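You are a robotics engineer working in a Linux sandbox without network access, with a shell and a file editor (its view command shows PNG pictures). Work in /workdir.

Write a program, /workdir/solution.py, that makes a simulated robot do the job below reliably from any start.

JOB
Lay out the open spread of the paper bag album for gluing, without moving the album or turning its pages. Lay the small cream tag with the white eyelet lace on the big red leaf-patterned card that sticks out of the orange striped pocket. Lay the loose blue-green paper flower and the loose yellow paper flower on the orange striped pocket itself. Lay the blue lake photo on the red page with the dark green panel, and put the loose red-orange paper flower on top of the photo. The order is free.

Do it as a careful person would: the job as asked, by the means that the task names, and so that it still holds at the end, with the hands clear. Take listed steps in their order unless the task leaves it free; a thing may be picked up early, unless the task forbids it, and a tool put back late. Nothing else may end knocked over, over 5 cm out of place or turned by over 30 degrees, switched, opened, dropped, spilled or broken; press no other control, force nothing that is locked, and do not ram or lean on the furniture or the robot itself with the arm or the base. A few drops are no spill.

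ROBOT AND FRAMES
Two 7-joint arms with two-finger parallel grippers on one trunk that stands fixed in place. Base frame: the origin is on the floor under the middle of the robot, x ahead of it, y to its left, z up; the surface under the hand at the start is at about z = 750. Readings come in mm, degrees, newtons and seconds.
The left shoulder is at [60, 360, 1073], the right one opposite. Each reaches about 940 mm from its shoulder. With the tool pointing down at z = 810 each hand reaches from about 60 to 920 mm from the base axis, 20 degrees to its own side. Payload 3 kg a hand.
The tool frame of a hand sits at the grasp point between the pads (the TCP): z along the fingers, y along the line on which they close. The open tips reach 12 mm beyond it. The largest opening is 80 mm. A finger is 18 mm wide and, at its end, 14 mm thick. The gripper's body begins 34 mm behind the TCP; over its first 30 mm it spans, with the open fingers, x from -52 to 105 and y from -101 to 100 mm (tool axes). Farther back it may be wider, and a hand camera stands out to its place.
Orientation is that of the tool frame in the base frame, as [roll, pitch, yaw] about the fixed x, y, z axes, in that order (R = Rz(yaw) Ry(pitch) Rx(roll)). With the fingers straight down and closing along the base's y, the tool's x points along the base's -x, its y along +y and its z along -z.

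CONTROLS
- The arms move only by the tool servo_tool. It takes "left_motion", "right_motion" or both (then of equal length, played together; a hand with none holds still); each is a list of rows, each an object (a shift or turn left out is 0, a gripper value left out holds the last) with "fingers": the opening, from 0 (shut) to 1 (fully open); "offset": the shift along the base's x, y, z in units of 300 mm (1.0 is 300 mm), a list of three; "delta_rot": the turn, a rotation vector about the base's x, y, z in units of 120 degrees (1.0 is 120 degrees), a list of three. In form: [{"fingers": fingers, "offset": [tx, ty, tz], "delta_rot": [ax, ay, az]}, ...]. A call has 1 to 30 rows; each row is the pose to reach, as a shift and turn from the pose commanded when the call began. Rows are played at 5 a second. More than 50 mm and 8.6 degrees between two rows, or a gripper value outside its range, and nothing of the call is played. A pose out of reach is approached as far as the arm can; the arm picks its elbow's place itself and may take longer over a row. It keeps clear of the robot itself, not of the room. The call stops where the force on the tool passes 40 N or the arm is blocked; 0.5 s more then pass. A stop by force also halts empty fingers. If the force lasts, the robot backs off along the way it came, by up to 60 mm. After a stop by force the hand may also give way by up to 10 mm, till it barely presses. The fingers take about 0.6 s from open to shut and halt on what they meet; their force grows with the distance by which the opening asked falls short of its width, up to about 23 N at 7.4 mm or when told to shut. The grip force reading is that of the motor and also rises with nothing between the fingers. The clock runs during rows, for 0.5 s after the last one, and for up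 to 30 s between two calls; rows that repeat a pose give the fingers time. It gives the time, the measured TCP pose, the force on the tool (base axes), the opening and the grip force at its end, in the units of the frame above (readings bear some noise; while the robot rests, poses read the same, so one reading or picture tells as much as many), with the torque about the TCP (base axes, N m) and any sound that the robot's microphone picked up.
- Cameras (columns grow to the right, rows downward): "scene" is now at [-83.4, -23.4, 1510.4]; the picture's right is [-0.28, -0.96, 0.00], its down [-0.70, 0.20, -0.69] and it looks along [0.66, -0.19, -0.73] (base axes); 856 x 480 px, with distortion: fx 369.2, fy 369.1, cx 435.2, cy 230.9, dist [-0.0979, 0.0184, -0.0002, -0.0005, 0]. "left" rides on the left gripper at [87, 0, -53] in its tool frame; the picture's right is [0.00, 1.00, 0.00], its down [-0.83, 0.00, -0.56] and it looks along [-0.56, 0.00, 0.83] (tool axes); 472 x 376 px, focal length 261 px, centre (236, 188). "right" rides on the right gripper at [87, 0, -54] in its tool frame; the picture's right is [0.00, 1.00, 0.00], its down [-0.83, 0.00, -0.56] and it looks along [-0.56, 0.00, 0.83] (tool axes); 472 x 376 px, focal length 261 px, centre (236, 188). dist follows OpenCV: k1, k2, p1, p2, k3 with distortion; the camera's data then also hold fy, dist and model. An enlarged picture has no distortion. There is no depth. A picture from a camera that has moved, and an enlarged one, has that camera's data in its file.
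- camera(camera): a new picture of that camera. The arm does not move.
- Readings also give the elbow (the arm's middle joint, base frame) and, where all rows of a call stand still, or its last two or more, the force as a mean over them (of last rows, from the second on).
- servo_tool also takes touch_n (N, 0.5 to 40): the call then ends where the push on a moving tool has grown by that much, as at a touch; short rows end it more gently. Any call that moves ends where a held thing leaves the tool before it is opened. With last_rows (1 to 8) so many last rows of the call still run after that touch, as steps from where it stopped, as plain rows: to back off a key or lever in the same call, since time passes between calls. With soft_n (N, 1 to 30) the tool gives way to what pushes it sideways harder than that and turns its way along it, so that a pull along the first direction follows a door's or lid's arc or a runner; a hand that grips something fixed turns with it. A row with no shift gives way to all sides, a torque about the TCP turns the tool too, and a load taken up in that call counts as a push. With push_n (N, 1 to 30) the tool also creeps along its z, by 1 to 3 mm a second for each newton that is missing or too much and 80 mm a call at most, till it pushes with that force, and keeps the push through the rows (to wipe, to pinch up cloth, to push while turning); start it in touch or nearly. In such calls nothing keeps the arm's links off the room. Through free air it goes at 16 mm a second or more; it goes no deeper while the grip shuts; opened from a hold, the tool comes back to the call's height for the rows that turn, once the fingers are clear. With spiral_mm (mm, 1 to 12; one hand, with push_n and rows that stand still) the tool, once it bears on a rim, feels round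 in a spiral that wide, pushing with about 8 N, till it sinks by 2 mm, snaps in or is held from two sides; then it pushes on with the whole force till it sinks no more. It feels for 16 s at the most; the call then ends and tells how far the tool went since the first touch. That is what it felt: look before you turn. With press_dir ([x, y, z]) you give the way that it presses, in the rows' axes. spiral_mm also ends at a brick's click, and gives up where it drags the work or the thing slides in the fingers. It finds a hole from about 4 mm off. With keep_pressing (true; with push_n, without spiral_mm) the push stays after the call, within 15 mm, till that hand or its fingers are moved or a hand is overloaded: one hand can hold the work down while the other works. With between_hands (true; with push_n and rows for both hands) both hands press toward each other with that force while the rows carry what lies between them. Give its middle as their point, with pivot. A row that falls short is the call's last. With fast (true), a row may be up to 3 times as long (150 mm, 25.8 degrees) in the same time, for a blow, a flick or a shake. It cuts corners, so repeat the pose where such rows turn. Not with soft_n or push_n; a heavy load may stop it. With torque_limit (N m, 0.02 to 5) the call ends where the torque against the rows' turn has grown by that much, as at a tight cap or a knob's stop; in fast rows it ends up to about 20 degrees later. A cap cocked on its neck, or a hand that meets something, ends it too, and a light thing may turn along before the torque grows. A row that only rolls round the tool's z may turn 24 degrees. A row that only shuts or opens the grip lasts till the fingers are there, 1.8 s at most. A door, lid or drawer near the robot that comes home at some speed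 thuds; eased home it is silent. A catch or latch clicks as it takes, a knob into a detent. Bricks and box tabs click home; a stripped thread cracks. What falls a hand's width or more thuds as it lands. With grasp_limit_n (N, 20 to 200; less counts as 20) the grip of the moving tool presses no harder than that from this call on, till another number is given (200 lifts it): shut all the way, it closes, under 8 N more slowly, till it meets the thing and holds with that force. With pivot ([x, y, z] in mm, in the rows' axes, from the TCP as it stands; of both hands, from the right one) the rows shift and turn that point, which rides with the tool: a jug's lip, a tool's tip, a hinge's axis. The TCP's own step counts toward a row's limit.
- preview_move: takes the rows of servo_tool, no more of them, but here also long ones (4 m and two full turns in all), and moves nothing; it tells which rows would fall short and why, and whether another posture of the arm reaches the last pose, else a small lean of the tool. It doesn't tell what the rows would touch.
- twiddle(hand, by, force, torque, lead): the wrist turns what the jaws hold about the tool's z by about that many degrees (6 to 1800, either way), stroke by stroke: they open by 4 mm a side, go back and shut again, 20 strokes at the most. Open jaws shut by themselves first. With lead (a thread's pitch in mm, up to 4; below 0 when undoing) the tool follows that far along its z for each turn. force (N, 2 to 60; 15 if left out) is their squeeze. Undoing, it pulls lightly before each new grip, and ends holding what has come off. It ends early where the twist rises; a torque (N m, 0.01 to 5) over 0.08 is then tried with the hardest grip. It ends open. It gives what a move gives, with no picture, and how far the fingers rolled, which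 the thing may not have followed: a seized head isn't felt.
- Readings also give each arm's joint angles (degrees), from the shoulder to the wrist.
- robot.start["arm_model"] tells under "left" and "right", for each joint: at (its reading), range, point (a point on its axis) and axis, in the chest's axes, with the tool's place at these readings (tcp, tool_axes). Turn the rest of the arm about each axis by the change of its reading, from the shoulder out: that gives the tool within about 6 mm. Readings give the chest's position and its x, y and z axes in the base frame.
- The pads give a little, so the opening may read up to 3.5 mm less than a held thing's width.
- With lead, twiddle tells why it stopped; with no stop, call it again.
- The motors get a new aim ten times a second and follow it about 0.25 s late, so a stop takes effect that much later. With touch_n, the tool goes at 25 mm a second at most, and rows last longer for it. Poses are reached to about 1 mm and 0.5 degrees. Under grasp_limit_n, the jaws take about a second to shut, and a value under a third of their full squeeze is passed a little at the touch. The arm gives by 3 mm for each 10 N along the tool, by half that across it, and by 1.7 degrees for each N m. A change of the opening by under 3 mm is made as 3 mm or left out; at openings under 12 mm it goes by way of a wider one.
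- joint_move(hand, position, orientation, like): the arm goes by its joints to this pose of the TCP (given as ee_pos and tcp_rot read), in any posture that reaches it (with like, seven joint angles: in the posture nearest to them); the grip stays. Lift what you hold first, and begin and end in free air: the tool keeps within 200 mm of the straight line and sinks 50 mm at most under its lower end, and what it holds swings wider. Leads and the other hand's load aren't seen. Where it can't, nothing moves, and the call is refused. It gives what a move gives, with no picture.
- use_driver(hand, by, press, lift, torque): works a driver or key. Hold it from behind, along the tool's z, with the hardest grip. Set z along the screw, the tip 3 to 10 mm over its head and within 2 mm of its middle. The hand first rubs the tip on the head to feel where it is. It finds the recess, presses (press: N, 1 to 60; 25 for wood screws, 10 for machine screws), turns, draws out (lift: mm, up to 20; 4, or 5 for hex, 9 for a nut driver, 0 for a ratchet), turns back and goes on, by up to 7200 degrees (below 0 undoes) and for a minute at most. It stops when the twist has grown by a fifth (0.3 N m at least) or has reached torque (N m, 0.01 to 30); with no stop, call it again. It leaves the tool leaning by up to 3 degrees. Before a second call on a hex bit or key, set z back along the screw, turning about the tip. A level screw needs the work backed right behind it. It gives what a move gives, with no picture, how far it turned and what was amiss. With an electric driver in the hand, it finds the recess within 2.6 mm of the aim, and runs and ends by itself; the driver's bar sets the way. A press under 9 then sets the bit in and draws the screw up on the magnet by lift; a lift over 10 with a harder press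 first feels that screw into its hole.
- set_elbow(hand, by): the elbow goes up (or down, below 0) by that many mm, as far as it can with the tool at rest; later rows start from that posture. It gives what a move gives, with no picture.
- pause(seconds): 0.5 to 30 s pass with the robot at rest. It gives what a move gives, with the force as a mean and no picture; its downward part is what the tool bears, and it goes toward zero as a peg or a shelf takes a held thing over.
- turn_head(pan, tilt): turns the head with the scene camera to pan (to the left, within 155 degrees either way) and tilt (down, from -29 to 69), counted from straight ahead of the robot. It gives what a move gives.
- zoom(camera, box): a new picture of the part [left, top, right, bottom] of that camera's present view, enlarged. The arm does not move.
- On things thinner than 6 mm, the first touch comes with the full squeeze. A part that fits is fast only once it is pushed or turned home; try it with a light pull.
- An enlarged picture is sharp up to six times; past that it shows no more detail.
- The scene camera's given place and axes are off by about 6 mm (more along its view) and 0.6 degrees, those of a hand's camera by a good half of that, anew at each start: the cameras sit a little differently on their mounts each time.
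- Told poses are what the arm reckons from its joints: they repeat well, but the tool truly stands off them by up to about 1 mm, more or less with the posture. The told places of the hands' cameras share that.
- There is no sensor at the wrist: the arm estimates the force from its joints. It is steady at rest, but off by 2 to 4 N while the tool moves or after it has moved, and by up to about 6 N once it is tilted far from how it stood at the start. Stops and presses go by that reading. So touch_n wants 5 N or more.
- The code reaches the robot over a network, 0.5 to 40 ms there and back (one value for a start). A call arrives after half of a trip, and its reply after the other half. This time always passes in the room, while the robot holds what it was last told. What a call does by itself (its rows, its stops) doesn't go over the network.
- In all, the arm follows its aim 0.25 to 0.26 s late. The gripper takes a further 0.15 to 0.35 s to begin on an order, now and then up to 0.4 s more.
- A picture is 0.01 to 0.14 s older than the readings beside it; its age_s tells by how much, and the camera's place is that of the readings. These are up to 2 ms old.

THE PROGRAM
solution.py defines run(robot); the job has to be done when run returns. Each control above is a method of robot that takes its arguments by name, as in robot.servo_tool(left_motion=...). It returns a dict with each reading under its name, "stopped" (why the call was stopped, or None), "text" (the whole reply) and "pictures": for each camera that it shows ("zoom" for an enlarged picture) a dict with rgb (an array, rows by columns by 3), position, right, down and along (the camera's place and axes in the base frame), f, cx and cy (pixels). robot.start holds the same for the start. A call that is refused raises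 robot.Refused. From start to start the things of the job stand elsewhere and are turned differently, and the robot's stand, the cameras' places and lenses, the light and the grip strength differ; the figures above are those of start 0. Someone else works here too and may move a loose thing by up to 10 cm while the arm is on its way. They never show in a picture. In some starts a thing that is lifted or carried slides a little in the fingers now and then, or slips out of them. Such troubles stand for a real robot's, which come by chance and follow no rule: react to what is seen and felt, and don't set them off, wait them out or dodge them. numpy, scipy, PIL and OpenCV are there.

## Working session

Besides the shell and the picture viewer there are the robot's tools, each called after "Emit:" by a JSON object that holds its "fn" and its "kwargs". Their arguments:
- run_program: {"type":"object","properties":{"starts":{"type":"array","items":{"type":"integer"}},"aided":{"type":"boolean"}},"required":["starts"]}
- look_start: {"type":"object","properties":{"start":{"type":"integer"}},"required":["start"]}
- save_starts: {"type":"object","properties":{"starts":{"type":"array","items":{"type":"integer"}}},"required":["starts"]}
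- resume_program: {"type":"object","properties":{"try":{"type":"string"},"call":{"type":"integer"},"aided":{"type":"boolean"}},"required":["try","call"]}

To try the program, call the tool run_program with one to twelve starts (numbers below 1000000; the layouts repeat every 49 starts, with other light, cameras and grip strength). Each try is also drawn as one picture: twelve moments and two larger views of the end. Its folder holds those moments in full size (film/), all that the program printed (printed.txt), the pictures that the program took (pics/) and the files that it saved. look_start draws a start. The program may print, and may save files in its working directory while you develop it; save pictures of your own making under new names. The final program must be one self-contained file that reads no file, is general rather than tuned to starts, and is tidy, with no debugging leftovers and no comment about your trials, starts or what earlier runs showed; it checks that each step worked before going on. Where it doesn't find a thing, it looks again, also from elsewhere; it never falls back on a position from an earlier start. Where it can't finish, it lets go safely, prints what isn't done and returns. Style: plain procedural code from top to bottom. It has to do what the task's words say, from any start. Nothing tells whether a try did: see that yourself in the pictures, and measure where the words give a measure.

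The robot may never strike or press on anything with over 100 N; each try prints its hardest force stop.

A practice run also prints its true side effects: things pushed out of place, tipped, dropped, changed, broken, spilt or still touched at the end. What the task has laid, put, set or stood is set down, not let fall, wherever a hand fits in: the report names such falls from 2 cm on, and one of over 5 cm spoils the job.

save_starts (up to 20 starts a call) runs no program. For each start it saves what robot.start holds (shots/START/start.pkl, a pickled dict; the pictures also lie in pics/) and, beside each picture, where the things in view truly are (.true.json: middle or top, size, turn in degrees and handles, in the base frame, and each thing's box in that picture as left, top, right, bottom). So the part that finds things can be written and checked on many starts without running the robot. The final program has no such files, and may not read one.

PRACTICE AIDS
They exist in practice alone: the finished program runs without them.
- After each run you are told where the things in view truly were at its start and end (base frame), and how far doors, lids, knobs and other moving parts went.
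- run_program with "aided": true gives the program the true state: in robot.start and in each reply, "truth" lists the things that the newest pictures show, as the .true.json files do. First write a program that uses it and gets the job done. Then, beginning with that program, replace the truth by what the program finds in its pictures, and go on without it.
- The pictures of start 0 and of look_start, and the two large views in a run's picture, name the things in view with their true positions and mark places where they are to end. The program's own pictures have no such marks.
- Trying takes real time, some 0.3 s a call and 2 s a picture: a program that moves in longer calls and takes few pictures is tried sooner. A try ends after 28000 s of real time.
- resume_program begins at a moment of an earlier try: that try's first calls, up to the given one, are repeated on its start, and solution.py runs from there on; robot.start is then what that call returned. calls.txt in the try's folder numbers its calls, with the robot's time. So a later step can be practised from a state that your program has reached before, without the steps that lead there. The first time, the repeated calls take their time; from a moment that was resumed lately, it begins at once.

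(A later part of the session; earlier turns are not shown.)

```bash
cd /workdir && sed -n 1,420p solution.py
```

```text
"""Lay out the paper bag album: the tag on the card, two flowers on the pocket, the photo and a flower on the red page.

Lengths are in mm and angles in degrees, in the robot's base frame.
"""
from contextlib import suppress

import cv2
import numpy as np
from scipy.spatial.transform import Rotation

TABLE = 750.0
STAND_FRONT = 160.0
TIP = 12.0
UP = np.array([0.0, 0.0, 1.0])
SIDE = {"left": 1, "right": -1}

TAG, PHOTO, BLUE, YELLOW, RED = "tag", "photo", "blue-green flower", "yellow flower", "red-orange flower"
# The thin tag comes last, as setting the photo down rocks the album.
ORDER = (BLUE, YELLOW, PHOTO, RED, TAG)

# The album's surfaces: their heights, and their extents along and across the spine from the pocket's middle.
POCKET_TOP, CARD_TOP, GUTTER_TOP, PAGE_TOP = 788.0, 785.0, 777.0, 768.5
POCKET = ((-78, 78), (-38, 38))
CARD = ((-72, 74), (-140, -42))
PAGE = ((-78, 78), (80, 220))
COVERS = ((-80, 85), (-95, 225))
POCKET_TO_SPINE = ((-80, 80), (-38, 70))
STRIPED_SIDE = ((-80, 98), (-195, 70))
RED_SIDE = ((-80, 82), (70, 243))
GUTTER = ((-80, 82), (70, 92))
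NEAR_SPINE = ((-80, 82), (25, 118))

# The corners of the part of the table that is searched for the album.
ALBUM_AREA = ((450, -550), (1080, 550))

# Where along the table's edge the left hand takes the photo, and how far inside the edge its middle stays.
SCOOP_Y, SCOOP_INSET = 20.0, 13.0

# How far from the tag's middle its lace is pinched, and how far the fingertips reach over the photo's faces.
PINCH, LAP = 54.0, 24.0

state = {}


class Trouble(Exception):
    """A step did not work; the caller looks again and decides how to go on."""


# ---------------------------------------------------------------- geometry

def heading(degrees):
    return np.array([np.cos(np.radians(degrees)), np.sin(np.radians(degrees))])


def bearing(vector):
    return float(np.degrees(np.arctan2(vector[1], vector[0])))


def wrap(angle, middle=0.0, period=360.0):
    return (angle - middle + period / 2) % period - period / 2 + middle


def apart(one, other):
    return float(np.linalg.norm(np.asarray(one)[:2] - np.asarray(other)[:2]))


def turn(axis, degrees):
    x, y, z = axis
    cross = np.array([[0, -z, y], [z, 0, -x], [-y, x, 0]])
    angle = np.radians(degrees)
    return np.eye(3) + np.sin(angle) * cross + (1 - np.cos(angle)) * cross @ cross


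def pose(xy, z, yaw, lean=0.0, toward=None):
    """A tool pose: fingers down and camera facing along yaw, then tipped by lean so that they point along toward."""
    return np.array([xy[0], xy[1], z, yaw, *(lean * heading(yaw if toward is None else toward))], float)


def moved(aim, x=0.0, y=0.0, z=0.0):
    return aim + [x, y, z, 0, 0, 0]


def tipping(tilt):
    return Rotation.from_rotvec([tilt[1], -tilt[0], 0], degrees=True).as_matrix()


def axes_of(aim):
    return tipping(aim[4:]) @ turn(UP, aim[3]) @ np.diag([-1.0, 1.0, -1.0])


def tip_depth(lean):
    """How far the lowest corner of a fingertip lies below the TCP."""
    return TIP * np.cos(np.radians(lean)) + 9 * abs(np.sin(np.radians(lean)))


def from_album(along, across):
    album = state["album"]
    return album["middle"] + along * album["along"] + across * album["across"]


def to_album(xy):
    album = state["album"]
    offset = np.asarray(xy)[..., :2] - album["middle"]
    return offset @ album["along"], offset @ album["across"]


def inset(xy, area):
    """How far a point lies inside an area of the album; below 0 it is outside."""
    along, across = to_album(xy)
    return np.min([along - area[0][0], area[0][1] - along, across - area[1][0], area[1][1] - across], axis=0)


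# ---------------------------------------------------------------- the arms

def other_hand(hand):
    return "left" if hand == "right" else "right"


def shoulder(hand):
    start = state["robot"].start
    return np.array(start["arm_model"][hand]["point"][0]) + start["chest position"]


def azimuth(hand, xy):
    return bearing(np.asarray(xy)[:2] - shoulder(hand)[:2])


def unwound(hand, aim):
    """The same pose, with its yaw counted the way that the wrist can turn."""
    return np.r_[aim[:3], wrap(aim[3], azimuth(hand, aim) - SIDE[hand] * 45), aim[4:]]


def forward(hand, joints):
    """Tool position and axes, and each joint's point and axis, at these joint readings."""
    start = state["robot"].start
    model = start["arm_model"][hand]
    rotation, shift, points, axes = np.eye(3), np.array(start["chest position"]), [], []
    for angle, zero, point, axis in zip(joints, model["at"], model["point"], model["axis"]):
        points.append(rotation @ point + shift)
        axes.append(rotation @ axis / np.linalg.norm(axis))
        step = turn(axes[-1], angle - zero)
        rotation, shift = step @ rotation, step @ (shift - points[-1]) + points[-1]
    tip = rotation @ model["tcp"] + shift
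    return tip, rotation @ np.transpose(model["tool_axes"]), np.array(points), np.array(axes)


def posture(hand, aim):
    """Joint angles for a pose, with the elbow up and well inside the joints' ranges, or None."""
    low, high = np.transpose(state["robot"].start["arm_model"][hand]["range"])
    low, high = low + 6, high - 6
    low[3] = 40
    facing = azimuth(hand, aim)
    roll = SIDE[hand] * (facing - unwound(hand, aim)[3])
    joints = np.clip([-SIDE[hand] * facing, 30, 0, 110, 0, 40, -roll], low, high)
    wanted = axes_of(aim)
    for _ in range(40):
        tip, rotation, points, axes = forward(hand, joints)
        error = np.r_[aim[:3] - tip, 200 * Rotation.from_matrix(wanted @ rotation.T).as_rotvec()]
        if np.linalg.norm(error) < 1.0:
            return joints
        jacobian = np.vstack([np.cross(axes, tip - points).T, 200 * axes.T])
        weighted = jacobian * [1, 1, 0.1, 1, 1, 1, 1]
        step = np.degrees(weighted.T @ np.linalg.solve(jacobian @ weighted.T + 100 * np.eye(6), error))
        joints = np.clip(joints + step * min(1.0, 15 / np.abs(step).max()), low, high)
    return None


def reaches(hand, *aims):
    return all(apart(aim, shoulder(hand)) < 920 and posture(hand, aim) is not None for aim in aims)


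def hand_pose(hand):
    rotation = Rotation.from_euler("xyz", state["now"][hand + "_tcp_rot"], degrees=True).as_matrix()
    tilt = np.degrees(np.arccos(np.clip(-rotation[2, 2], -1, 1))) * heading(bearing(rotation[:, 2]))
    yaw = bearing(-(tipping(tilt).T @ rotation)[:, 0])
    return unwound(hand, np.r_[state["now"][hand + "_ee_pos"], yaw, tilt])


def opening(hand):
    return state["now"][hand + "_gripper_width"]


def servo(hand, aims, widths=None, **options):
    """Play poses, each with its opening if there are any, as rows; gives the reason for a stop, or None."""
    for first in range(0, len(aims), 30):
        origin, rows = hand_pose(hand), []
        for index, aim in enumerate(aims[first:first + 30], first):
            spin = Rotation.from_matrix(axes_of(aim) @ axes_of(origin).T).as_rotvec(degrees=True)
            rows.append({"offset": ((aim - origin)[:3] / 300).tolist(), "delta_rot": (spin / 120).tolist()})
            if widths is not None:
                rows[-1]["fingers"] = float(widths[index] / 80)
        state["now"] = state["robot"].servo_tool(**{hand + "_motion": rows}, **options)
        stopped = state["now"]["stopped"]
        if stopped and "left the tool" in stopped:
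            state["fell"].add(state.pop("holding", (hand, None))[1])
            raise Trouble("it slipped out of the fingers")
        if stopped:
            return stopped
    return None


def track(hand, way, step, swing):
    """Poses from where the hand is through those of way, at most step and swing apart."""
    aims, origin = [], hand_pose(hand)
    for aim in way:
        change = unwound(hand, aim) - origin
        angle = abs(change[3]) + np.linalg.norm(change[4:])
        count = int(np.ceil(max(np.linalg.norm(change[:3]) / step, angle / swing, 1)))
        aims += [origin + change * (index + 1) / count for index in range(count)]
        origin = origin + change
    return aims


def make_sure(hand, aim, stopped):
    if stopped:
        raise Trouble(stopped)
    if np.linalg.norm((hand_pose(hand) - aim)[:3]) > 9:
        raise Trouble("the %s hand fell short of its aim" % hand)


def move(hand, *way, step=25.0, swing=7.0, width=None, **options):
    """Move through way and make sure that the hand got there."""
    aims = track(hand, way, step, swing)
    make_sure(hand, way[-1], servo(hand, aims, None if width is None else [width] * len(aims), **options))


def set_fingers(hand, width, **options):
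    state["now"] = state["robot"].servo_tool(**{hand + "_motion": [{"fingers": width / 80}]}, **options)


def feel_down(hand, aim, above=4.0, below=6.0, step=0.3):
    """Sink slowly till the hand or its load touches down near the height of aim; gives the pose reached."""
    for _ in range(3):
        stopped = servo(hand, track(hand, [moved(aim, z=-below)], step, 2.0), touch_n=5)
        if not stopped or hand_pose(hand)[2] < aim[2] + above:
            return hand_pose(hand)
    raise Trouble("something lies under the %s hand" % hand)


def rise(hand, height):
    """Lift the hand straight up, drawing a stretched arm in and a folded one out as it goes."""
    now = hand_pose(hand)
    if now[2] < height - 5:
        distance = apart(now, shoulder(hand))
        ease = heading(azimuth(hand, now)) * np.clip(np.clip(distance, 350, 780) - distance, -40, 40)
        first = moved(now, z=min(25, height - now[2]))
        servo(hand, track(hand, [first, moved(now, *ease, height - now[2])], 25.0, 7.0))


def fly(hand, aim):
    """Take the empty hand through free air to a pose, in a known posture of the arm."""
    joints = posture(hand, aim)
    if joints is None:
        raise Trouble("the %s hand cannot reach %s" % (hand, np.round(aim[:3])))
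    rise(hand, 880)
    orientation = Rotation.from_matrix(axes_of(aim)).as_euler("xyz", degrees=True)
    with suppress(state["robot"].Refused):
        state["now"] = state["robot"].joint_move(
            hand=hand, position=aim[:3].tolist(), orientation=orientation.tolist(), like=joints.tolist())
    if np.linalg.norm((hand_pose(hand) - aim)[:3]) > 9 or abs(wrap(hand_pose(hand)[3] - aim[3])) > 5:
        move(hand, aim)


def park(hand):
    """Hold the hand high at its own side, out of the cameras' and the other hand's way."""
    aim = pose((400, SIDE[hand] * 540), 1020, SIDE[hand] * 25)
    if np.linalg.norm((hand_pose(hand) - aim)[:3]) > 10:
        fly(hand, aim)


# ---------------------------------------------------------------- seeing

def project(picture, points):
    """Pixel columns and rows of points; those behind the camera fall outside the picture."""
    offset = points - np.array(picture["position"])
    depth = np.maximum(offset @ picture["along"], 1e-3)
    x, y = offset @ picture["right"] / depth, offset @ picture["down"] / depth
    k1, k2 = picture.get("dist", (0, 0))[:2]
    square = np.minimum(x * x + y * y, 3)
    scale = 1 + k1 * square + k2 * square ** 2
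    return picture["f"] * x * scale + picture["cx"], picture.get("fy", picture["f"]) * y * scale + picture["cy"]


def top_view(pictures, low, high, height, step=1.0):
    """The pictures laid on a level plane, with redness, blueness and lightness as logarithms against the table's."""
    grid = np.stack(np.meshgrid(np.arange(low[0], high[0], step), np.arange(low[1], high[1], step), indexing="ij"), -1)
    tint, seen = np.zeros(grid.shape[:2] + (3,), np.float32), np.zeros(grid.shape[:2], bool)
    for picture in pictures:
        columns, rows = project(picture, np.dstack([grid, np.full(seen.shape, height)]))
        size = picture["rgb"].shape
        inside = (columns > 2) & (columns < size[1] - 2) & (rows > 2) & (rows < size[0] - 2)
        smooth = cv2.GaussianBlur(picture["rgb"].astype(np.float32), (0, 0), 0.8)
        maps = [np.clip(pixels - 0.5, -10, 2000).astype(np.float32) for pixels in (columns, rows)]
        red, green, blue = np.log(cv2.remap(smooth, *maps, cv2.INTER_LINEAR) + 4).transpose(2, 0, 1)
        colours = np.dstack([red - green, blue - green, green])
        if (inside & seen).any():
            colours -= np.median((colours - tint)[inside & seen], axis=0)
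        tint[inside] = colours[inside]
        seen |= inside
    tint -= table_colour(tint, seen & (grid[..., 0] > state.get("edge", 0)), step)
    tint[~seen] = 0
    view = {"grid": grid, "step": step, "height": height, "seen": seen, "eye": np.array(pictures[0]["position"]),
            "red": tint[..., 0], "blue": tint[..., 1], "light": tint[..., 2],
            "open": seen & (grid[..., 0] > state.get("edge", 0) - 55)}
    return {**view, "album": album_outline(view)} if "album" in state else view


def table_colour(tint, valid, step):
    """The bare table's colour at each place: the commonest colour, followed through the changes of the light."""
    stride = int(round(4 / step))
    coarse, valid = tint[::stride, ::stride], valid[::stride, ::stride]
    if valid.sum() < 20:
        raise Trouble("the camera does not see the table")
    colours = coarse[valid & (coarse[..., 2] >= np.percentile(coarse[valid][:, 2], 30))]
    counts, reds, blues = np.histogram2d(colours[:, 0], colours[:, 1], bins=60, range=[[-0.6, 0.9], [-1.2, 0.3]])
    row, column = np.unravel_index(np.argmax(cv2.GaussianBlur(counts, (0, 0), 1.5)), counts.shape)
    distance = np.hypot(colours[:, 0] - reds[row] - 0.012, colours[:, 1] - blues[column] - 0.012)
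    table = np.median(colours[distance < distance.min() + 0.08], axis=0) + np.zeros_like(coarse)
    for tolerance, spread in ((0.09, 90), (0.09, 90), (0.08, 70), (0.08, 50), (0.07, 40)):
        offset = coarse - table
        plain = valid & (np.hypot(offset[..., 0], offset[..., 1]) < tolerance) & (np.abs(offset[..., 2]) < 0.8)
        weight = plain.astype(np.float32)[..., None]
        sums = cv2.GaussianBlur(np.dstack([offset * weight, weight]), (0, 0), spread / (stride * step))
        table += sums[..., :3] / (sums[..., 3:] + 0.01)
    return cv2.resize(table, tint.shape[1::-1], interpolation=cv2.INTER_LINEAR)


def disc(view, radius):
    size = 2 * int(round(radius / view["step"])) + 1
    return cv2.getStructuringElement(cv2.MORPH_ELLIPSE, (size, size))


def rectangles(view, mask, join, trim):
    """Middle, bearing of the long side, size and filled share of each patch, after closing gaps and trimming strays."""
    mask = cv2.morphologyEx(mask.astype(np.uint8), cv2.MORPH_OPEN, disc(view, 1.5))
    mask = cv2.morphologyEx(mask, cv2.MORPH_CLOSE, disc(view, join))
    mask = cv2.morphologyEx(mask, cv2.MORPH_OPEN, disc(view, trim))
    count, labels, stats, _ = cv2.connectedComponentsWithStats(mask)
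    found = []
    for label in range(1, count):
        area = stats[label, cv2.CC_STAT_AREA] * view["step"] ** 2
        if area > 600:
            middle, sides, angle = cv2.minAreaRect(view["grid"][labels == label].astype(np.float32))
            found.append({"at": np.array(middle), "yaw": wrap(angle + 90 * (sides[1] > sides[0]), 0, 180),
                          "size": np.array([max(sides), min(sides)]), "filled": area / (sides[0] * sides[1] + 1)})
    return found


def best_fit(found, size, slack):
    fitting = [one for one in found if np.all(np.abs(one["size"] - size) < slack) and one["filled"] > 0.6]
    return min(fitting, key=lambda one: np.abs(one["size"] - size).sum(), default=None)


def find_flower(view, name):
    """The place that looks most like a round patch of the flower's colour and size."""
    red, blue = view["red"], view["blue"]
    if name == BLUE:
        mask = (red < -0.18) & (np.abs(blue - 0.04) < 0.17)
    elif name == YELLOW:
        mask = (red > 0.0) & (red < 0.29) & (blue < -0.9)
    else:
        mask = (red > 0.45) & (blue < -0.4) & (blue > -1.35)
    span = np.arange(-25, 25.1, view["step"])
    radius = np.hypot(*np.meshgrid(span - span.mean(), span - span.mean()))
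    inner, ring = (radius < 17) & (radius > 4), (radius > 19.5) & (radius < 25)
    score = cv2.filter2D((mask & view["open"]).astype(np.float32), -1, inner / inner.sum() - ring / ring.sum())
    score[view["grid"][..., 0] < state["edge"] - 10] = 0
    peak = np.unravel_index(np.argmax(score), score.shape)
    if score[peak] < 0.6:
        return None
    near = (np.linalg.norm(view["grid"] - view["grid"][peak], axis=2) < 8) & (score > score[peak] - 0.08)
    return {"at": view["grid"][near].mean(axis=0), "score": score[peak]}


def find_photo(view):
    """The rectangle around the blue of the lake and the sky."""
    doubtful = (view["grid"][..., 0] < state["edge"] + 8) | (view["light"] < -0.75)
    limit = np.where(doubtful, np.clip(0.25 * view["light"] - 0.14, -0.22, -0.04), -0.04)
    blue = (view["blue"] - view["red"] > 0.2) & (view["red"] < limit)
    return best_fit(rectangles(view, blue & view["open"], 9, 3), (96, 70), 13)


def tag_patches(view, face, cream, lace):
    """Each patch of the tag's size and tint, both ways round, with the amount and neatness of the lace at its end."""
    found = []
    for patch in rectangles(view, face, 4, 15):
        core = np.linalg.norm(view["grid"] - patch["at"], axis=2) < 16
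        on_album = view["album"][core].all()
        low, high = ((45, 30), (105, 54)) if on_album else ((53, 35), (84, 48))
        sized = np.all(patch["size"] > low) and np.all(patch["size"] < high) and patch["filled"] > 0.7
        if not (sized and (on_album or 0.03 < cream[core].mean() < 0.31) and patch["at"][0] > state["edge"]):
            continue
        for yaw in (patch["yaw"], patch["yaw"] + 180):
            middle = patch["at"] + heading(yaw) * (patch["size"][0] / 2 - 38)
            back, side = (middle - view["grid"]) @ heading(yaw), (view["grid"] - middle) @ heading(yaw + 90)
            end = (back > 43) & (back < 68)
            amount, strip, flanks = (lace[end & (np.abs(side) >= near) & (np.abs(side) < far)].sum() * view["step"] ** 2
                                     for near, far in ((0, 30), (0, 12), (25, 37)))
            aside = (lace * side)[end & (np.abs(side) < 30)].sum() * view["step"] ** 2 / (amount + 1)
            found.append({"at": middle, "yaw": yaw, "lace": middle - PINCH * heading(yaw) + aside * heading(yaw + 90),
                          "score": amount + 2000 * on_album, "neat": strip - flanks > 420})
    return found


def find_tag(view):
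    """The cream patch of the tag's size with the most lace at one end; its yaw points from the lace to the tag.

    Pleats tell it from other tags at first; handling may flatten them, so they are not asked for once it is known.
    Where its colour alone does not set it off from the table, its lightness counts too, if its lace shows clearly.
    """
    step, album = view["step"], view["album"]
    light = cv2.GaussianBlur(view["light"], (0, 0), 1.2 / step)
    cream = cv2.GaussianBlur(view["red"] - view["blue"], (0, 0), 1.2 / step) + 0.15 * light
    pale = view["open"] & (view["light"] > np.where(album, -0.35, -0.7)) & (cream < 0.5)
    ripple = np.abs(view["light"] - cv2.GaussianBlur(view["light"], (0, 0), 2.5 / step))
    rippled = (cv2.GaussianBlur(ripple, (0, 0), 2.5 / step) > 0.025) & (cream < 0.12)
    lace = np.where(album, cream < 0.44, rippled) & view["open"]
    pleats = cv2.morphologyEx(lace.astype(np.uint8), cv2.MORPH_CLOSE, disc(view, 2))
    lace = np.where(album, lace, cv2.morphologyEx(pleats, cv2.MORPH_OPEN, disc(view, 7)) + 0.15 * lace)
    for share, contrast in ((0, 0.125), (0.5, 0.14), (0.5, 0.085)):
```

```bash
cd /workdir && sed -n 420,780p solution.py
```

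```text
    for share, contrast in ((0, 0.125), (0.5, 0.14), (0.5, 0.085)):
        raised = cv2.morphologyEx(cream + share * light, cv2.MORPH_TOPHAT, disc(view, 28)) > contrast
        face = np.where(album, cream > -0.1, raised & ((cream > -0.02) | (share == 0))) & pale
        found = [one for one in tag_patches(view, face, cream, lace)
                 if one["neat"] or (share == 0 and (one["score"] > 400 or TAG in state["handled"]))]
        if found:
            return max(found, key=lambda one: one["score"])
    return None


def find(view, name):
    if name == TAG:
        return find_tag(view)
    return find_photo(view) if name == PHOTO else find_flower(view, name)


def find_album(pictures, low, high):
    """The album's frame, from the orange pocket and the green panel beside it."""
    view = top_view(pictures, low, high, POCKET_TOP, 1.5)
    orange = (np.abs(view["red"] - 0.38) < 0.13) & (view["blue"] < -1.05)
    pocket = best_fit(rectangles(view, orange, 1.5, 6) + rectangles(view, orange, 3, 22), (156, 76), 18)
    view = top_view(pictures, low, high, PAGE_TOP, 1.5)
    green = (view["red"] < 0.35) & (view["blue"] < -0.25) & (view["light"] < -0.7)
    panel = best_fit(rectangles(view, green, 3, 12), (110, 100), 18)
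    if pocket is None or panel is None or abs(apart(pocket["at"], panel["at"]) - 154) > 20:
        return None
    across = heading(wrap(pocket["yaw"] + 90, bearing(panel["at"] - pocket["at"]), 180))
    return {"middle": pocket["at"], "across": across, "along": heading(bearing(across) - 90), "panel": panel["at"]}


def find_edge(view):
    """The x of the table's near edge: the first lasting change to darker or redder on the way toward the robot."""
    rows = np.flatnonzero(view["seen"].mean(axis=1) > 0.2)
    gap, edges = int(round(3 / view["step"])), []
    for sign in (view["light"], -2 * view["red"]):
        profile = np.array([np.median(sign[row, view["seen"][row]]) for row in rows])
        for index in range(len(profile) - 1 - 3 * gap, 3 * gap, -1):
            if np.median(profile[index:index + 3 * gap]) - profile[index - 2 * gap:index].max() > 0.18:
                around = profile[index - 2 * gap:index + 2 * gap]
                edges.append(view["grid"][rows[index - 2 * gap + np.argmax(np.diff(around))], 0, 0] + view["step"] / 2)
                break
    return max(edges, default=None)


def along_ray(view, xy, height):
    """Where the camera's ray through a point of the view meets another height."""
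    eye = view["eye"]
    return eye[:2] + (xy - eye[:2]) * (eye[2] - height) / (eye[2] - view["height"])


def album_outline(view):
    """The part of a view that the album covers."""
    parts = ((STRIPED_SIDE, POCKET_TOP), (RED_SIDE, PAGE_TOP), (COVERS, TABLE))
    return np.any([inset(along_ray(view, view["grid"], height), area) > -2 for area, height in parts], axis=0)


def settled(view, thing):
    """A find with the height of the surface that it lies on, and its place corrected for that height."""
    for area, height in ((POCKET_TO_SPINE, POCKET_TOP), (STRIPED_SIDE, CARD_TOP), (GUTTER, GUTTER_TOP),
                         (RED_SIDE, PAGE_TOP), (None, TABLE)):
        place = along_ray(view, thing["at"], height + 2)
        if area is None or inset(place, area) > 0:
            lace = {"lace": thing["lace"] + place - thing["at"]} if "lace" in thing else {}
            return {**thing, **lace, "at": place, "on": height}


def scene_pictures():
    """Enlarged pictures of the table's left, right and far parts, with both hands out of the way."""
    robot = state["robot"]
    park("left")
    park("right")
    pictures = []
    for xs, ys in (((250, 760), (-40, 680)), ((250, 760), (-680, 40)), ((570, 1080), (-400, 400))):
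        columns, rows = project(state["scene"], np.array([[x, y, TABLE] for x in xs for y in ys]))
        height, width = state["scene"]["rgb"].shape[:2]
        box = np.clip([columns.min(), rows.min(), columns.max(), rows.max()], 0, [width, height] * 2)
        pictures.append(dict(robot.zoom(camera="scene", box=box.astype(int).tolist())["pictures"]["zoom"]))
    return pictures


def table_view(pictures):
    """A top view of the whole table, shifted to agree with what the hand's camera saw."""
    shifted = [{**picture, "position": np.array(picture["position"]) + state["scene shift"]} for picture in pictures]
    return top_view(shifted, (state["edge"] - 60, -680), (1080, 680), TABLE + 2, 1.5)


def hand_picture(hand):
    picture = state["robot"].camera(camera=hand)["pictures"][hand]
    error = axes_of(hand_pose(hand)) @ state["camera error"][hand]
    return {**picture, "position": np.array(picture["position"]) - error}


def lookout(hand, xy, z, yaw):
    """A pose above a point from which the hand's camera sees it."""
    facing = azimuth(hand, xy)
    for spin in (yaw, facing):
        for lean, back in ((0, 0), (-12, 0), (-22, 0), (0, 50), (10, 80)):
            aim = pose(xy - back * heading(facing), z, spin, lean, facing)
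            if reaches(hand, aim):
                return aim
    raise Trouble("the %s hand cannot look at %s" % (hand, np.round(xy)))


def look_for_album(rough):
    """Measure the album with a hand's camera; without a rough place for it, each hand looks out over the table."""
    for hand in ("right", "left"):
        spot = rough["middle"] + 40 * rough["across"] - [180, 0] if rough else np.array([620.0, SIDE[hand] * 60.0])
        fly(hand, lookout(hand, spot, 1020, 0))
        album = find_album([hand_picture(hand)], spot - [120, 300], spot + [480, 300])
        state["album seen from"] = (hand, axes_of(hand_pose(hand)))
        park(hand)
        if album:
            return album
    return None


def learn_the_place():
    """Measure the album and the table's edge, and keep a view of the bare album."""
    robot = state["robot"]
    park("left")
    park("right")
    for tilt in (48, 42, 54):
        state["now"] = robot.turn_head(pan=0, tilt=tilt)
        state["scene"] = robot.camera(camera="scene")["pictures"]["scene"]
        pictures = scene_pictures()
        rough = find_album(pictures, *ALBUM_AREA)
        album = look_for_album(rough)
        edge = album and find_edge(top_view(pictures, (200, -250), (album["middle"][0] - 200, 250), TABLE, 1.5))
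        if edge:
            shift = (album["middle"] + album["panel"] - rough["middle"] - rough["panel"]) / 2 if rough else np.zeros(2)
            state.update({"album": album, "edge": edge + shift[0], "scene shift": np.r_[shift, 0]})
            view = table_view(pictures)
            view["open"] &= ~view["album"]
            state.update({"first pictures": pictures, "first finds": things_in(view, ORDER), "album in scene": rough})
            return
    raise Trouble("the album or the table's edge was not found")


def things_in(view, names):
    finds = {name: find(view, name) for name in names}
    return {name: settled(view, thing) for name, thing in finds.items() if thing}


def follow_album(pictures):
    """Go by the album's new place if the scene camera shows that it has been moved."""
    before, seen, parts = state["album in scene"], find_album(pictures, *ALBUM_AREA), ("middle", "panel")
    if before and seen and max(apart(seen[part], before[part]) for part in parts) > 15:
        print("The album has been moved.")
        state["album in scene"] = seen
        state["album"] = {**seen, **{part: seen[part] + state["scene shift"][:2] for part in parts}}


def scene_view(pictures):
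    """A top view of the table, open to search only where the loose things first lay or something has changed since."""
    view, first = table_view(pictures), table_view(state["first pictures"])
    colour = np.hypot(view["red"] - first["red"], 0.6 * (view["blue"] - first["blue"]))
    change = np.maximum(colour, 0.35 * np.abs(view["light"] - first["light"]))
    # Dark places are grainy, and would seem to change.
    change *= np.minimum(1, 2 * np.exp(np.maximum(view["light"], first["light"])))
    on_table = cv2.dilate((cv2.blur(change, (7, 7)) > 0.06).astype(np.uint8), disc(view, 45)) > 0
    for name in ORDER:
        thing = state["first finds"].get(name)
        on_table |= np.linalg.norm(view["grid"] - thing["at"], axis=2) < 90 if thing else True
    view["open"] = np.where(view["album"], cv2.blur(change, (3, 3)) > 0.09, on_table) & view["open"]
    return view


def survey():
    """Find the loose things, on the table or on the album; look with the hands for those that are missing."""
    pictures = scene_pictures()
    follow_album(pictures)
    things = things_in(scene_view(pictures), ORDER)
    for hand, ahead, y in (("right", 60, -330), ("right", 230, -110), ("left", 230, 130), ("left", 60, 350)):
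        missing = [name for name in ORDER if name not in things]
        if missing:
            spot = np.array([state["edge"] + ahead, y])
            park(other_hand(hand))
            fly(hand, lookout(hand, spot, 1000, 0))
            view = top_view([hand_picture(hand)], spot - [90, 300], spot + [350, 300], TABLE + 2, 1.5)
            view["open"] &= ~view["album"]
            things.update(things_in(view, missing))
    return things


def look_closely(hand, name, thing):
    """Find a thing again in the hand's camera, near where it was last seen; gives None if it is not there."""
    height = thing["on"] + (1.0 if name in (TAG, PHOTO) else 3.5)
    view = top_view([hand_picture(hand)], thing["at"] - 190, thing["at"] + 190, height)
    if thing["on"] == TABLE:
        view["open"] &= ~view["album"]
    else:
        view["open"] &= np.linalg.norm(view["grid"] - thing["at"], axis=2) < (100 if name in (TAG, PHOTO) else 32)
    found = find(view, name)
    # The card's pale print can pass for the tag or its lace.
    if found and name == TAG and thing["on"] != TABLE:
        if apart(found["at"], thing["at"]) > 25 or abs(wrap(found["yaw"] - thing["yaw"])) > 30:
            return None
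    return found and {**thing, **found}


def look_around(hand, name, thing):
    """Look closely from where the hand is, and for a thing on the table then from higher up and from other sides."""
    found = look_closely(hand, name, thing)
    for height, spin in ((180, 50), (150, -50)):
        if found is None and thing["on"] == TABLE:
            fly(hand, lookout(hand, thing["at"], TABLE + height, azimuth(hand, thing["at"]) + spin))
            found = look_closely(hand, name, thing)
    return found


def true_up(hand, things):
    """Learn how the hand's camera really sits, from how a flower seems to move as the hand turns half round."""
    flowers = [name for name in (BLUE, RED, YELLOW) if name in things and things[name]["on"] == TABLE]
    for name in sorted(flowers, key=lambda name: abs(apart(things[name]["at"], shoulder(hand)) - 560)) * 2:
        xy = things[name]["at"]
        aims = [pose(xy, TABLE + 130, azimuth(hand, xy) + SIDE[hand] * spin) for spin in (60, -120)]
        seen = []
        for aim in aims if reaches(hand, *aims) else []:
            fly(hand, aim)
            seen.append(look_closely(hand, name, things[name]))
        if len(seen) == 2 and all(seen) and apart(seen[0]["at"], seen[1]["at"]) < 18:
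            state["camera error"][hand] = axes_of(aims[1]).T @ np.r_[seen[1]["at"] - seen[0]["at"], 0] / 2
            break
    park(hand)


def true_up_album():
    """Correct the album's place, and with it the scene camera's, by the error of the camera that measured it."""
    hand, axes = state["album seen from"]
    error = (axes @ state["camera error"][hand])[:2]
    state["album"]["middle"] -= error
    state["album"]["panel"] -= error
    state["scene shift"][:2] -= error


def measure_edge():
    """Look at the table's front from outside it, where the photo is to be taken."""
    for ahead, aside in ((25, 0), (5, 60), (40, -60)):
        edge = state["edge"]
        fly("left", lookout("left", np.array([edge + ahead, SCOOP_Y + aside]), TABLE + 130, 0))
        view = top_view([hand_picture("left")], (edge - 50, SCOOP_Y - 130), (edge + 45, SCOOP_Y + 130), TABLE)
        seen = find_edge(view)
        if seen is not None:
            state["edge"] = seen
            return
    raise Trouble("the table's edge was not seen from close by")


# ---------------------------------------------------------------- planning

def in_place(name, things):
    thing = things.get(name)
    if thing is None or thing["on"] == TABLE:
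        return False
    if name == TAG:
        return inset(thing["at"], CARD) > 15
    if name == PHOTO:
        return inset(thing["at"], PAGE) > 22
    if name == RED:
        if not in_place(PHOTO, things):
            return False
        offset, yaw = thing["at"] - things[PHOTO]["at"], things[PHOTO]["yaw"]
        return abs(offset @ heading(yaw)) < 37 and abs(offset @ heading(yaw + 90)) < 24
    other = things.get(YELLOW if name == BLUE else BLUE)
    return inset(thing["at"], POCKET) > 13 and not (name == YELLOW and other and apart(other["at"], thing["at"]) < 37)


def goals_for(name, things):
    """Places on the album for the tag or a flower, as (point, height), the best first."""
    if name == TAG:
        return [(from_album(along, -94), CARD_TOP) for along in (4, -6, -16)]
    if name == RED:
        return [(things[PHOTO]["at"], PAGE_TOP + 0.5)]
    other = things.get(YELLOW if name == BLUE else BLUE)
    if other is None or inset(other["at"], POCKET) < -10:
        return [(from_album(along, -3), POCKET_TOP) for along in (26, 16, 6, -4)]
    taken = to_album(other["at"])[0]
    spots = [along for along in (taken - 52, taken + 52, taken - 46, taken + 46) if abs(along) < 59]
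    return [(from_album(along, -3), POCKET_TOP) for along in spots]


def to_path(xy, photo):
    """How far a point is from the way that the photo will slide."""
    corner = np.array([state["edge"] + 75, SCOOP_Y])
    way = np.vstack([np.linspace(photo["at"], corner, 40), np.linspace(corner, corner - [65, 0], 5)])
    return np.linalg.norm(way - xy, axis=1).min()


def free_spots(name, things):
    """Clear places on the table that both hands reach, off the photo's way, as (point, height)."""
    spots = [np.array([state["edge"] + x, y]) for y in (-110, -40, 30, 100, -180, 170, -250)
             for x in (130, 190, 240 if name == TAG else 80)]
    others = [(thing["at"], 115 if other in (TAG, PHOTO) else 70) for other, thing in things.items() if other != name]
    sliding = PHOTO in things and things[PHOTO]["on"] == TABLE
    return [(spot, TABLE) for spot in spots
            if all(apart(spot, place) > room + 25 * (name == TAG) for place, room in others)
            and inset(spot, COVERS) < -70 and not (sliding and name == RED and to_path(spot, things[PHOTO]) < 115)]


def finger_room(name, things, aim):
    """The least distance from the open fingers and the dipping camera to anything else that stands up."""
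    fingers = [aim[:2] + side * heading(aim[3] + 90) for side in (-34, 34)]
    rooms = [25.0]
    for other, thing in things.items():
        if other not in (name, PHOTO):
            middle, radius = (thing["lace"], 42) if other == TAG else (thing["at"], 30)
            rooms += [apart(finger, middle) - radius for finger in fingers]
    if things[name]["on"] == TABLE:
        rooms += [-inset(finger, COVERS) - 12 for finger in fingers]
        if aim[4:] @ heading(aim[3]) > 3:
            rooms.append(-inset(aim[:2] - 105 * heading(aim[3]), COVERS) - 45)
    return min(rooms)


def flower_grasp(hand, name, things):
    """The most upright pose over a flower that is in reach and leaves the fingers room."""
    at, on = things[name]["at"], things[name]["on"]
    facing = azimuth(hand, at)
    spins = range(-90, 91, 15)
    # Near the spine the fingers close along it, so that both come down equally far.
    if inset(at, NEAR_SPINE) > 0:
        spins = [wrap(bearing(state["album"]["across"]) - facing, 0, 180)]
    if on == GUTTER_TOP:
        along, across = to_album(at)
        at = from_album(along, max(across, GUTTER[1][1] - 5))
    options = []
    for spin in spins:
        for lean in (0, -6, 6, -12, 12, -20):
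            xy = at - TIP * np.sin(np.radians(lean)) * heading(facing + spin)
            aim = pose(xy, on + tip_depth(lean) + 0.5, facing + spin, lean)
            options.append((min(finger_room(name, things, aim), 10) - abs(spin) / 30 - abs(lean) / 2, aim))
    options.sort(key=lambda option: -option[0])
    return next((aim for _, aim in options[:50] if reaches(hand, aim, moved(aim, z=50))), None)


def laying_yaw(hand, xy, height, leeway):
    """Away from the shoulder; over the album, within leeway of the spine's direction."""
    spine = bearing(state["album"]["along"])
    return azimuth(hand, xy) if height == TABLE else spine + np.clip(wrap(azimuth(hand, xy) - spine), -leeway, leeway)


def flower_release(hand, goals):
    """The pose that lays a flower on the best goal within reach, and what it costs."""
    for limit in (20, 25, 30):
        for rank, (xy, height) in enumerate(goals):
            yaw = laying_yaw(hand, xy, height, 25)
            for lean in range(0, 11 if height == TABLE else limit + 1, 5):
                aim = pose(xy - lean / 6 * heading(yaw), height + tip_depth(lean) + 2 + lean / 10, yaw, lean)
                if reaches(hand, moved(aim, *(6 * heading(yaw)), 30)):
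                    return aim, lean + 6 * rank
    return None, np.inf


def tag_grasp(hand, tag, roll):
    for lean in (0, -8, 8, -15, 15):
        aim = pose(tag["lace"], tag["on"] + tip_depth(lean) + 1, tag["yaw"] + roll, lean)
        if reaches(hand, aim, moved(aim, z=50)):
            return aim
    return None
```

```bash
cd /workdir && sed -n 780,1102p solution.py
```

```text
def tag_release(hand, goals, roll):
    """The poses that set the hanging tag's tip down and draw it back till it lies flat, and what they cost."""
    for limit in (20, 25, 30):
        for rank, (xy, height) in enumerate(goals):
            yaw = laying_yaw(hand, xy, height, 15)
            for lean in range(0, 11 if height == TABLE else limit + 1, 5):
                way = [pose(xy + ahead * heading(yaw), height + tip_depth(lean) + up, yaw + roll, lean, yaw)
                       for ahead, up in ((8, 98), (4, 80), (-22, 60), (-42, 34), (-53, 12), (-55, 5))]
                if reaches(hand, moved(way[0], *(6 * heading(yaw))), way[-1]):
                    return way, lean + 6 * rank
    return None, np.inf


def plan(hand, name, things, goals):
    """How one hand would take the tag or a flower and lay it on one of the goals, or None."""
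    if name != TAG:
        release, cost = flower_release(hand, goals)
        grasp = None if release is None else flower_grasp(hand, name, things)
        if grasp is None:
            return None
        return {"hand": hand, "grasp": grasp, "release": [release], "cost": cost + 2 * np.linalg.norm(grasp[4:])}
    options = []
    for roll in (0, 180):
        grasp = tag_grasp(hand, things[TAG], roll)
        release, cost = (None, np.inf) if grasp is None else tag_release(hand, goals, roll)
        if release is not None:
            cost += 3 * np.linalg.norm(grasp[4:]) + roll / 9
            options.append({"hand": hand, "grasp": grasp, "release": release, "cost": cost})
    return min(options, key=lambda option: option["cost"], default=None)


def best_plan(name, things, goals):
    options = [option for option in (plan(hand, name, things, goals) for hand in SIDE) if option]
    return min(options, default=None,
               key=lambda option: option["cost"] + apart(option["grasp"], shoulder(option["hand"])) / 100)


# ---------------------------------------------------------------- the tag and the flowers

def unmoved(seen, thing):
    """Whether another look found a thing in the same place, turned the same way."""
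    if seen is None:
        return False
    return apart(seen["at"], thing["at"]) < 9 and abs(wrap(seen.get("yaw", 0) - thing.get("yaw", 0), 0, 180)) < 10


def hover_over(name, things, goals, chosen):
    """Look at a thing from above, come down, and see that it still lies between the open fingers."""
    hand = chosen["hand"]
    park(other_hand(hand))
    for again in range(4):
        before, yaw = things[name], chosen["grasp"][3]
        # The camera sees little of what lies behind the fingers, so they stand over the rear part of the tag.
        rear = min(before["at"], before.get("lace", before["at"]), key=lambda xy: xy @ heading(yaw))
        fly(hand, lookout(hand, rear, before["on"] + 130, yaw))
        thing = things[name] = look_around(hand, name, before) or (before if before["on"] != TABLE else None)
        chosen = thing and plan(hand, name, things, goals)
        if not chosen:
            raise Trouble("it is no longer where the %s hand can take it" % hand)
        if apart(before["at"], thing["at"]) > 30:
            continue
        move(hand, moved(chosen["grasp"], z=75), moved(chosen["grasp"], z=28), width=46 if name == TAG else 52)
        if apart(before["at"], thing["at"]) < 5 * again or unmoved(look_closely(hand, name, thing), thing):
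            return chosen
    raise Trouble("it does not stay in one place")


def pick_up(name, chosen):
    """Touch the surface beside a flower or the tag's lace with the fingertips and shut them there."""
    hand, grasp = chosen["hand"], chosen["grasp"]
    state["handled"].add(name)
    above = max(POCKET_TOP + TIP + 7 - grasp[2], 4) if inset(grasp, NEAR_SPINE) > 0 else 4
    move(hand, moved(grasp, z=above + 3), step=10)
    touch = feel_down(hand, grasp, above)
    for lift in (0.8, 1.6, 2.4) if name == TAG else (0.3, 1.0, 1.5):
        move(hand, np.r_[grasp[:2], touch[2] + lift, grasp[3:]])
        set_fingers(hand, 0, grasp_limit_n=200 if name == TAG else 20)
        if not state["now"]["stopped"]:
            break
    state["holding"] = (hand, name)
    if not holds(hand, name):
        raise Trouble("the fingers did not catch it")


def holds(hand, name):
    low, high = (0.4, 12) if name == TAG else (26, 40)
    return low < opening(hand) < high


def by_the_front(now, to):
    """The corners of a way from the table onto the album that crosses only its front edge, and not the spine."""
    if inset(now, COVERS) > 0 or inset(to, COVERS) < 0:
        return []
    front, (along, across) = COVERS[0][0] - 50, to_album(now)
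    last = np.r_[from_album(front, to_album(to)[1]), to[2:]]
    return [np.r_[from_album(front, across), now[2:]], last] if along > front else [last]


def carry(hand, name, to, height):
    """Lift the load to a height and take it over to a pose."""
    now = hand_pose(hand)
    outward = heading(azimuth(hand, now)) * np.clip(345 - apart(now, shoulder(hand)), 0, 30)
    move(hand, moved(now, z=20), moved(now, *outward, max(height - now[2], 25)), step=12)
    to = np.r_[to[:2], max(height, to[2]), to[3:]]
    move(hand, *([] if name == TAG else by_the_front(hand_pose(hand), to)), to, step=20, swing=6)
    if name != TAG and not holds(hand, name):
        state["fell"].add(name)
        raise Trouble("it slipped out of the fingers")


def lay(name, things, goals, chosen):
    """Take the tag or a flower to one of the goals and set it down there."""
    chosen = hover_over(name, things, goals, chosen)
    hand, release = chosen["hand"], chosen["release"]
    pick_up(name, chosen)
    if name == TAG:
        carry(hand, name, release[0], POCKET_TOP + 110)
        move(hand, *release, step=8)
    else:
        carry(hand, name, release[0], max(chosen["grasp"][2], release[0][2]) + 25)
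        move(hand, moved(release[0], z=6), step=10)
        servo(hand, track(hand, release, 1.0, 2.0), touch_n=5)
    set_fingers(hand, 40 if name == TAG else 46)
    del state["holding"]
    state["fell"].discard(name)
    move(hand, moved(hand_pose(hand), z=30), step=10)


def place(name, things, aside=False):
    """Lay a thing on its goal; where no one hand can, or it is only to go aside, lay it on a free spot instead."""
    for goals in [free_spots(name, things)] if aside else [goals_for(name, things), free_spots(name, things)]:
        chosen = best_plan(name, things, goals)
        if chosen:
            return lay(name, things, goals, chosen)
    raise Trouble("neither hand can move the %s" % name)


# ---------------------------------------------------------------- the photo

def drag(start, end):
    """Press both fingertips on the photo and slide it from one pose of the hand to another."""
    move("left", moved(start, z=6))
    feel_down("left", start)
    servo("left", [hand_pose("left")] * 2, push_n=12)
    aims = track("left", [np.r_[end[:2], hand_pose("left")[2], end[3:]]], 5.0, 2.5)
    for first in range(0, len(aims), 27):
        now = hand_pose("left")
        level = [np.r_[aim[:2], now[2], aim[3:]] for aim in aims[first:first + 27]]
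        stopped = servo("left", [now] * 3 + level, push_n=12)
        if stopped:
            raise Trouble(stopped)
    servo("left", track("left", [moved(hand_pose("left"), z=30)], 10.0, 2.5))


def next_drag(photo):
    """The first pose, the last pose and the opening for the photo's next slide, or None once it juts out."""
    (x, y), askew = photo["at"], wrap(photo["yaw"], 0, 180)
    edge, z = state["edge"], TABLE + TIP + 0.5
    lined_up = abs(askew) < 12 and abs(y - SCOOP_Y) < 45 and x < edge + 110
    if lined_up and abs(askew) < 6 and x < edge + SCOOP_INSET + 5:
        return None
    if lined_up or x < edge + 40:
        target = pose((edge + SCOOP_INSET + 12, y), z, 0) if lined_up else pose((edge + 87, y), z, askew)
        return pose(photo["at"] + 12 * heading(askew), z, askew), target, 40
    starts = [pose(photo["at"], z, askew + spin) for spin in (-90, 90, -270)]
    starts = [aim for aim in starts if abs(unwound("left", aim)[3] - aim[3]) < 1 and reaches("left", aim)]
    if not starts:
        raise Trouble("the photo is out of the left hand's reach")
    return min(starts, key=lambda aim: abs(aim[3] + 90)), pose((edge + 75, SCOOP_Y), z, -90), 64


def slide_to_edge(photo):
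    """Slide the photo till one short side juts out over the table's edge; gives its place there."""
    park("right")
    measure_edge()
    fly("left", lookout("left", photo["at"], TABLE + 130, wrap(photo["yaw"] - 90, -90, 180)))
    doubted = None
    for _ in range(12):
        photo = look_around("left", PHOTO, photo)
        if photo is None:
            raise Trouble("it is no longer where it was")
        slide = next_drag(photo)
        if slide is None:
            return photo
        start, end, width = slide
        move("left", moved(start, z=60), moved(start, z=35), width=width)
        if unmoved(doubted, photo) or unmoved(look_closely("left", PHOTO, photo), photo):
            drag(start, end)
        doubted, now = photo, hand_pose("left")
        move("left", lookout("left", now[:2], TABLE + 130, now[3]))
        photo = {**photo, "at": now[:2]}
    raise Trouble("the photo would not slide to the table's edge")


def edgewise(tip, toward, pitch, back):
    """The pose with one finger above the other that points along toward and down by pitch at tip, back mm away."""
    aim = pose(tip, tip[2], toward - 90, 90 - pitch, toward)
    return moved(aim, *(-back * axes_of(aim)[:, 2]))


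def under_rim(foot, toward, slope, pitch, width, lap):
    """The pose whose lower finger bears the photo's raised side, lap mm from its tip, with the other side at foot."""
    rim = foot + 102 * np.r_[-heading(toward) * np.cos(np.radians(slope)), np.sin(np.radians(slope))]
    aim = edgewise(rim, toward, pitch, TIP - lap)
    return moved(aim, *(axes_of(aim)[:, 1] * width / 2))


def hinge(foot, toward, first, last):
    """Go smoothly from one slope, pitch, width and lap of under_rim to another."""
    change = np.abs(np.subtract(last, first))
    steps = np.linspace(first, last, int(np.ceil(max(change[0] / 2.5, change[2] / 4))) + 1)
    aims = [under_rim(foot, toward, *step) for step in steps]
    make_sure("left", aims[-1], servo("left", aims, steps[:, 2]))


def scoop(photo):
    """Slip the lower finger under the photo's jutting side, tip the photo up on it and grip it by its faces."""
    toward = wrap(photo["yaw"], 0, 180)
    foot = np.r_[photo["at"] + 51 * heading(toward), TABLE + 0.5]
    # Where the gripper's body has no room between the table and the robot's stand, it comes in steeply.
    pitch = 38 if photo["at"][0] > STAND_FRONT + 160 else 63
    ready, under = under_rim(foot, toward, 0, pitch, 64, -8), under_rim(foot, toward, 0, pitch, 64, LAP)
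    fly("left", pose(ready[:2] + [30, 0], TABLE + 150, -90))
    move("left", moved(ready, z=70), width=80, step=20)
    move("left", ready, under, step=5, touch_n=8)
    hinge(foot, toward, (-3, pitch, 80, LAP), (38, 38, 80, LAP))
    hinge(foot, toward, (38, 38, 80, LAP), (38, 38, 12, LAP))
    set_fingers("left", 0, grasp_limit_n=200)
    state["holding"] = ("left", PHOTO)
    move("left", moved(hand_pose("left"), 15, 0, 20), step=8)
    if opening("left") > 3 or look_closely("left", PHOTO, photo):
        raise Trouble("the fingers did not catch it")


def lay_photo():
    """Stand the photo's free side on the red page, lower the held side on the lower finger and draw that away."""
    across = np.r_[state["album"]["across"], 0]
    foot, toward = np.r_[state["album"]["panel"], PAGE_TOP] - 51 * across, bearing(-across)
    standing = edgewise(foot, toward, 48, 94)
    move("left", edgewise(np.array([state["edge"] + 170, 50, TABLE + 25]), 0, 68, 94), step=20, swing=6)
    # With the elbow out to the side, the wrist stays bent all the way to the page.
    state["now"] = state["robot"].set_elbow(hand="left", by=-120)
    # The photo clears the album even if it has slid to the very fingertips.
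    move("left", moved(standing, *(-125 * state["album"]["along"]), 28), moved(standing, z=28), step=20, swing=6)
    move("left", moved(standing, z=17), step=4)
    touch = feel_down("left", standing, above=16, below=10, step=1)
    length = np.clip((touch[2] + 2 - PAGE_TOP) / np.sin(np.radians(48)), 84, 110)
    foot[:2] = touch[:2] + length * axes_of(standing)[:2, 2]
    lap = 102 + TIP - length
    move("left", moved(touch, z=3), step=0.4)
    del state["holding"]
    hinge(foot, toward, (48, 48, 12, lap), (48, 48, 80, lap))
    hinge(foot, toward, (48, 48, 80, lap), (11, 54, 80, 14))
    low = hand_pose("left")
    move("left", moved(low, *(25 * across)), step=3)
    move("left", moved(low, *(55 * across + 80 * UP)))
    move("left", pose(hand_pose("left")[:2], 900, toward - 70))


def place_photo(things):
    photo = things[PHOTO]
    if photo["on"] != TABLE:
        raise Trouble("it lies askew on the album, where it cannot be taken up")
    for name, thing in things.items():
        room = min(to_path(thing[part], photo) for part in ("at", "lace") if part in thing)
        if name != PHOTO and thing["on"] == TABLE and room < 95:
            return place(name, things, aside=name == RED)
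    scoop(slide_to_edge(photo))
    lay_photo()


# ---------------------------------------------------------------- the job

def let_go():
    """Set down whatever a hand still holds, open it and lift both hands clear."""
    hand, name = state.pop("holding", (None, None))
    if hand:
        state["now"] = state["robot"].pause(seconds=1)
        if name in (TAG, PHOTO) or holds(hand, name):
            now = hand_pose(hand)
            with suppress(Trouble):
                servo(hand, track(hand, [np.r_[now[:2], TABLE + TIP, now[3:]]], 2.0, 2.0), touch_n=5)
        set_fingers(hand, 50)
    for hand in SIDE:
        with suppress(Trouble):
            rise(hand, 900)


def run(robot):
    state.clear()
    state.update({"robot": robot, "now": robot.start, "handled": set(), "fell": set(),
                  "camera error": dict.fromkeys(SIDE, np.zeros(3))})
    undone, tries, failures = list(ORDER), dict.fromkeys(ORDER, 0), dict.fromkeys(ORDER, 0)
    try:
        learn_the_place()
        for hand in SIDE:
            true_up(hand, state["first finds"])
        true_up_album()
        while True:
            things = survey()
            undone = [name for name in ORDER if not in_place(name, things) or name in state["fell"] - {PHOTO}]
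            due = [name for name in undone
                   if name in things and tries[name] < 10 and (name != RED or PHOTO not in undone)]
            if not due:
                break
            name = min(due, key=lambda name: failures[name] // 2)
            tries[name] += 1
            try:
                if name == PHOTO:
                    place_photo(things)
                else:
                    place(name, things)
            except (Trouble, robot.Refused) as trouble:
                print("%s: %s" % (name, trouble))
                failures[name] += 1
                let_go()
        park("left")
        park("right")
    except (Trouble, robot.Refused) as trouble:
        print("Stopped: %s" % trouble)
        let_go()
    print("Not done: " + ", ".join(undone) if undone else "All five things lie in their places.")
```

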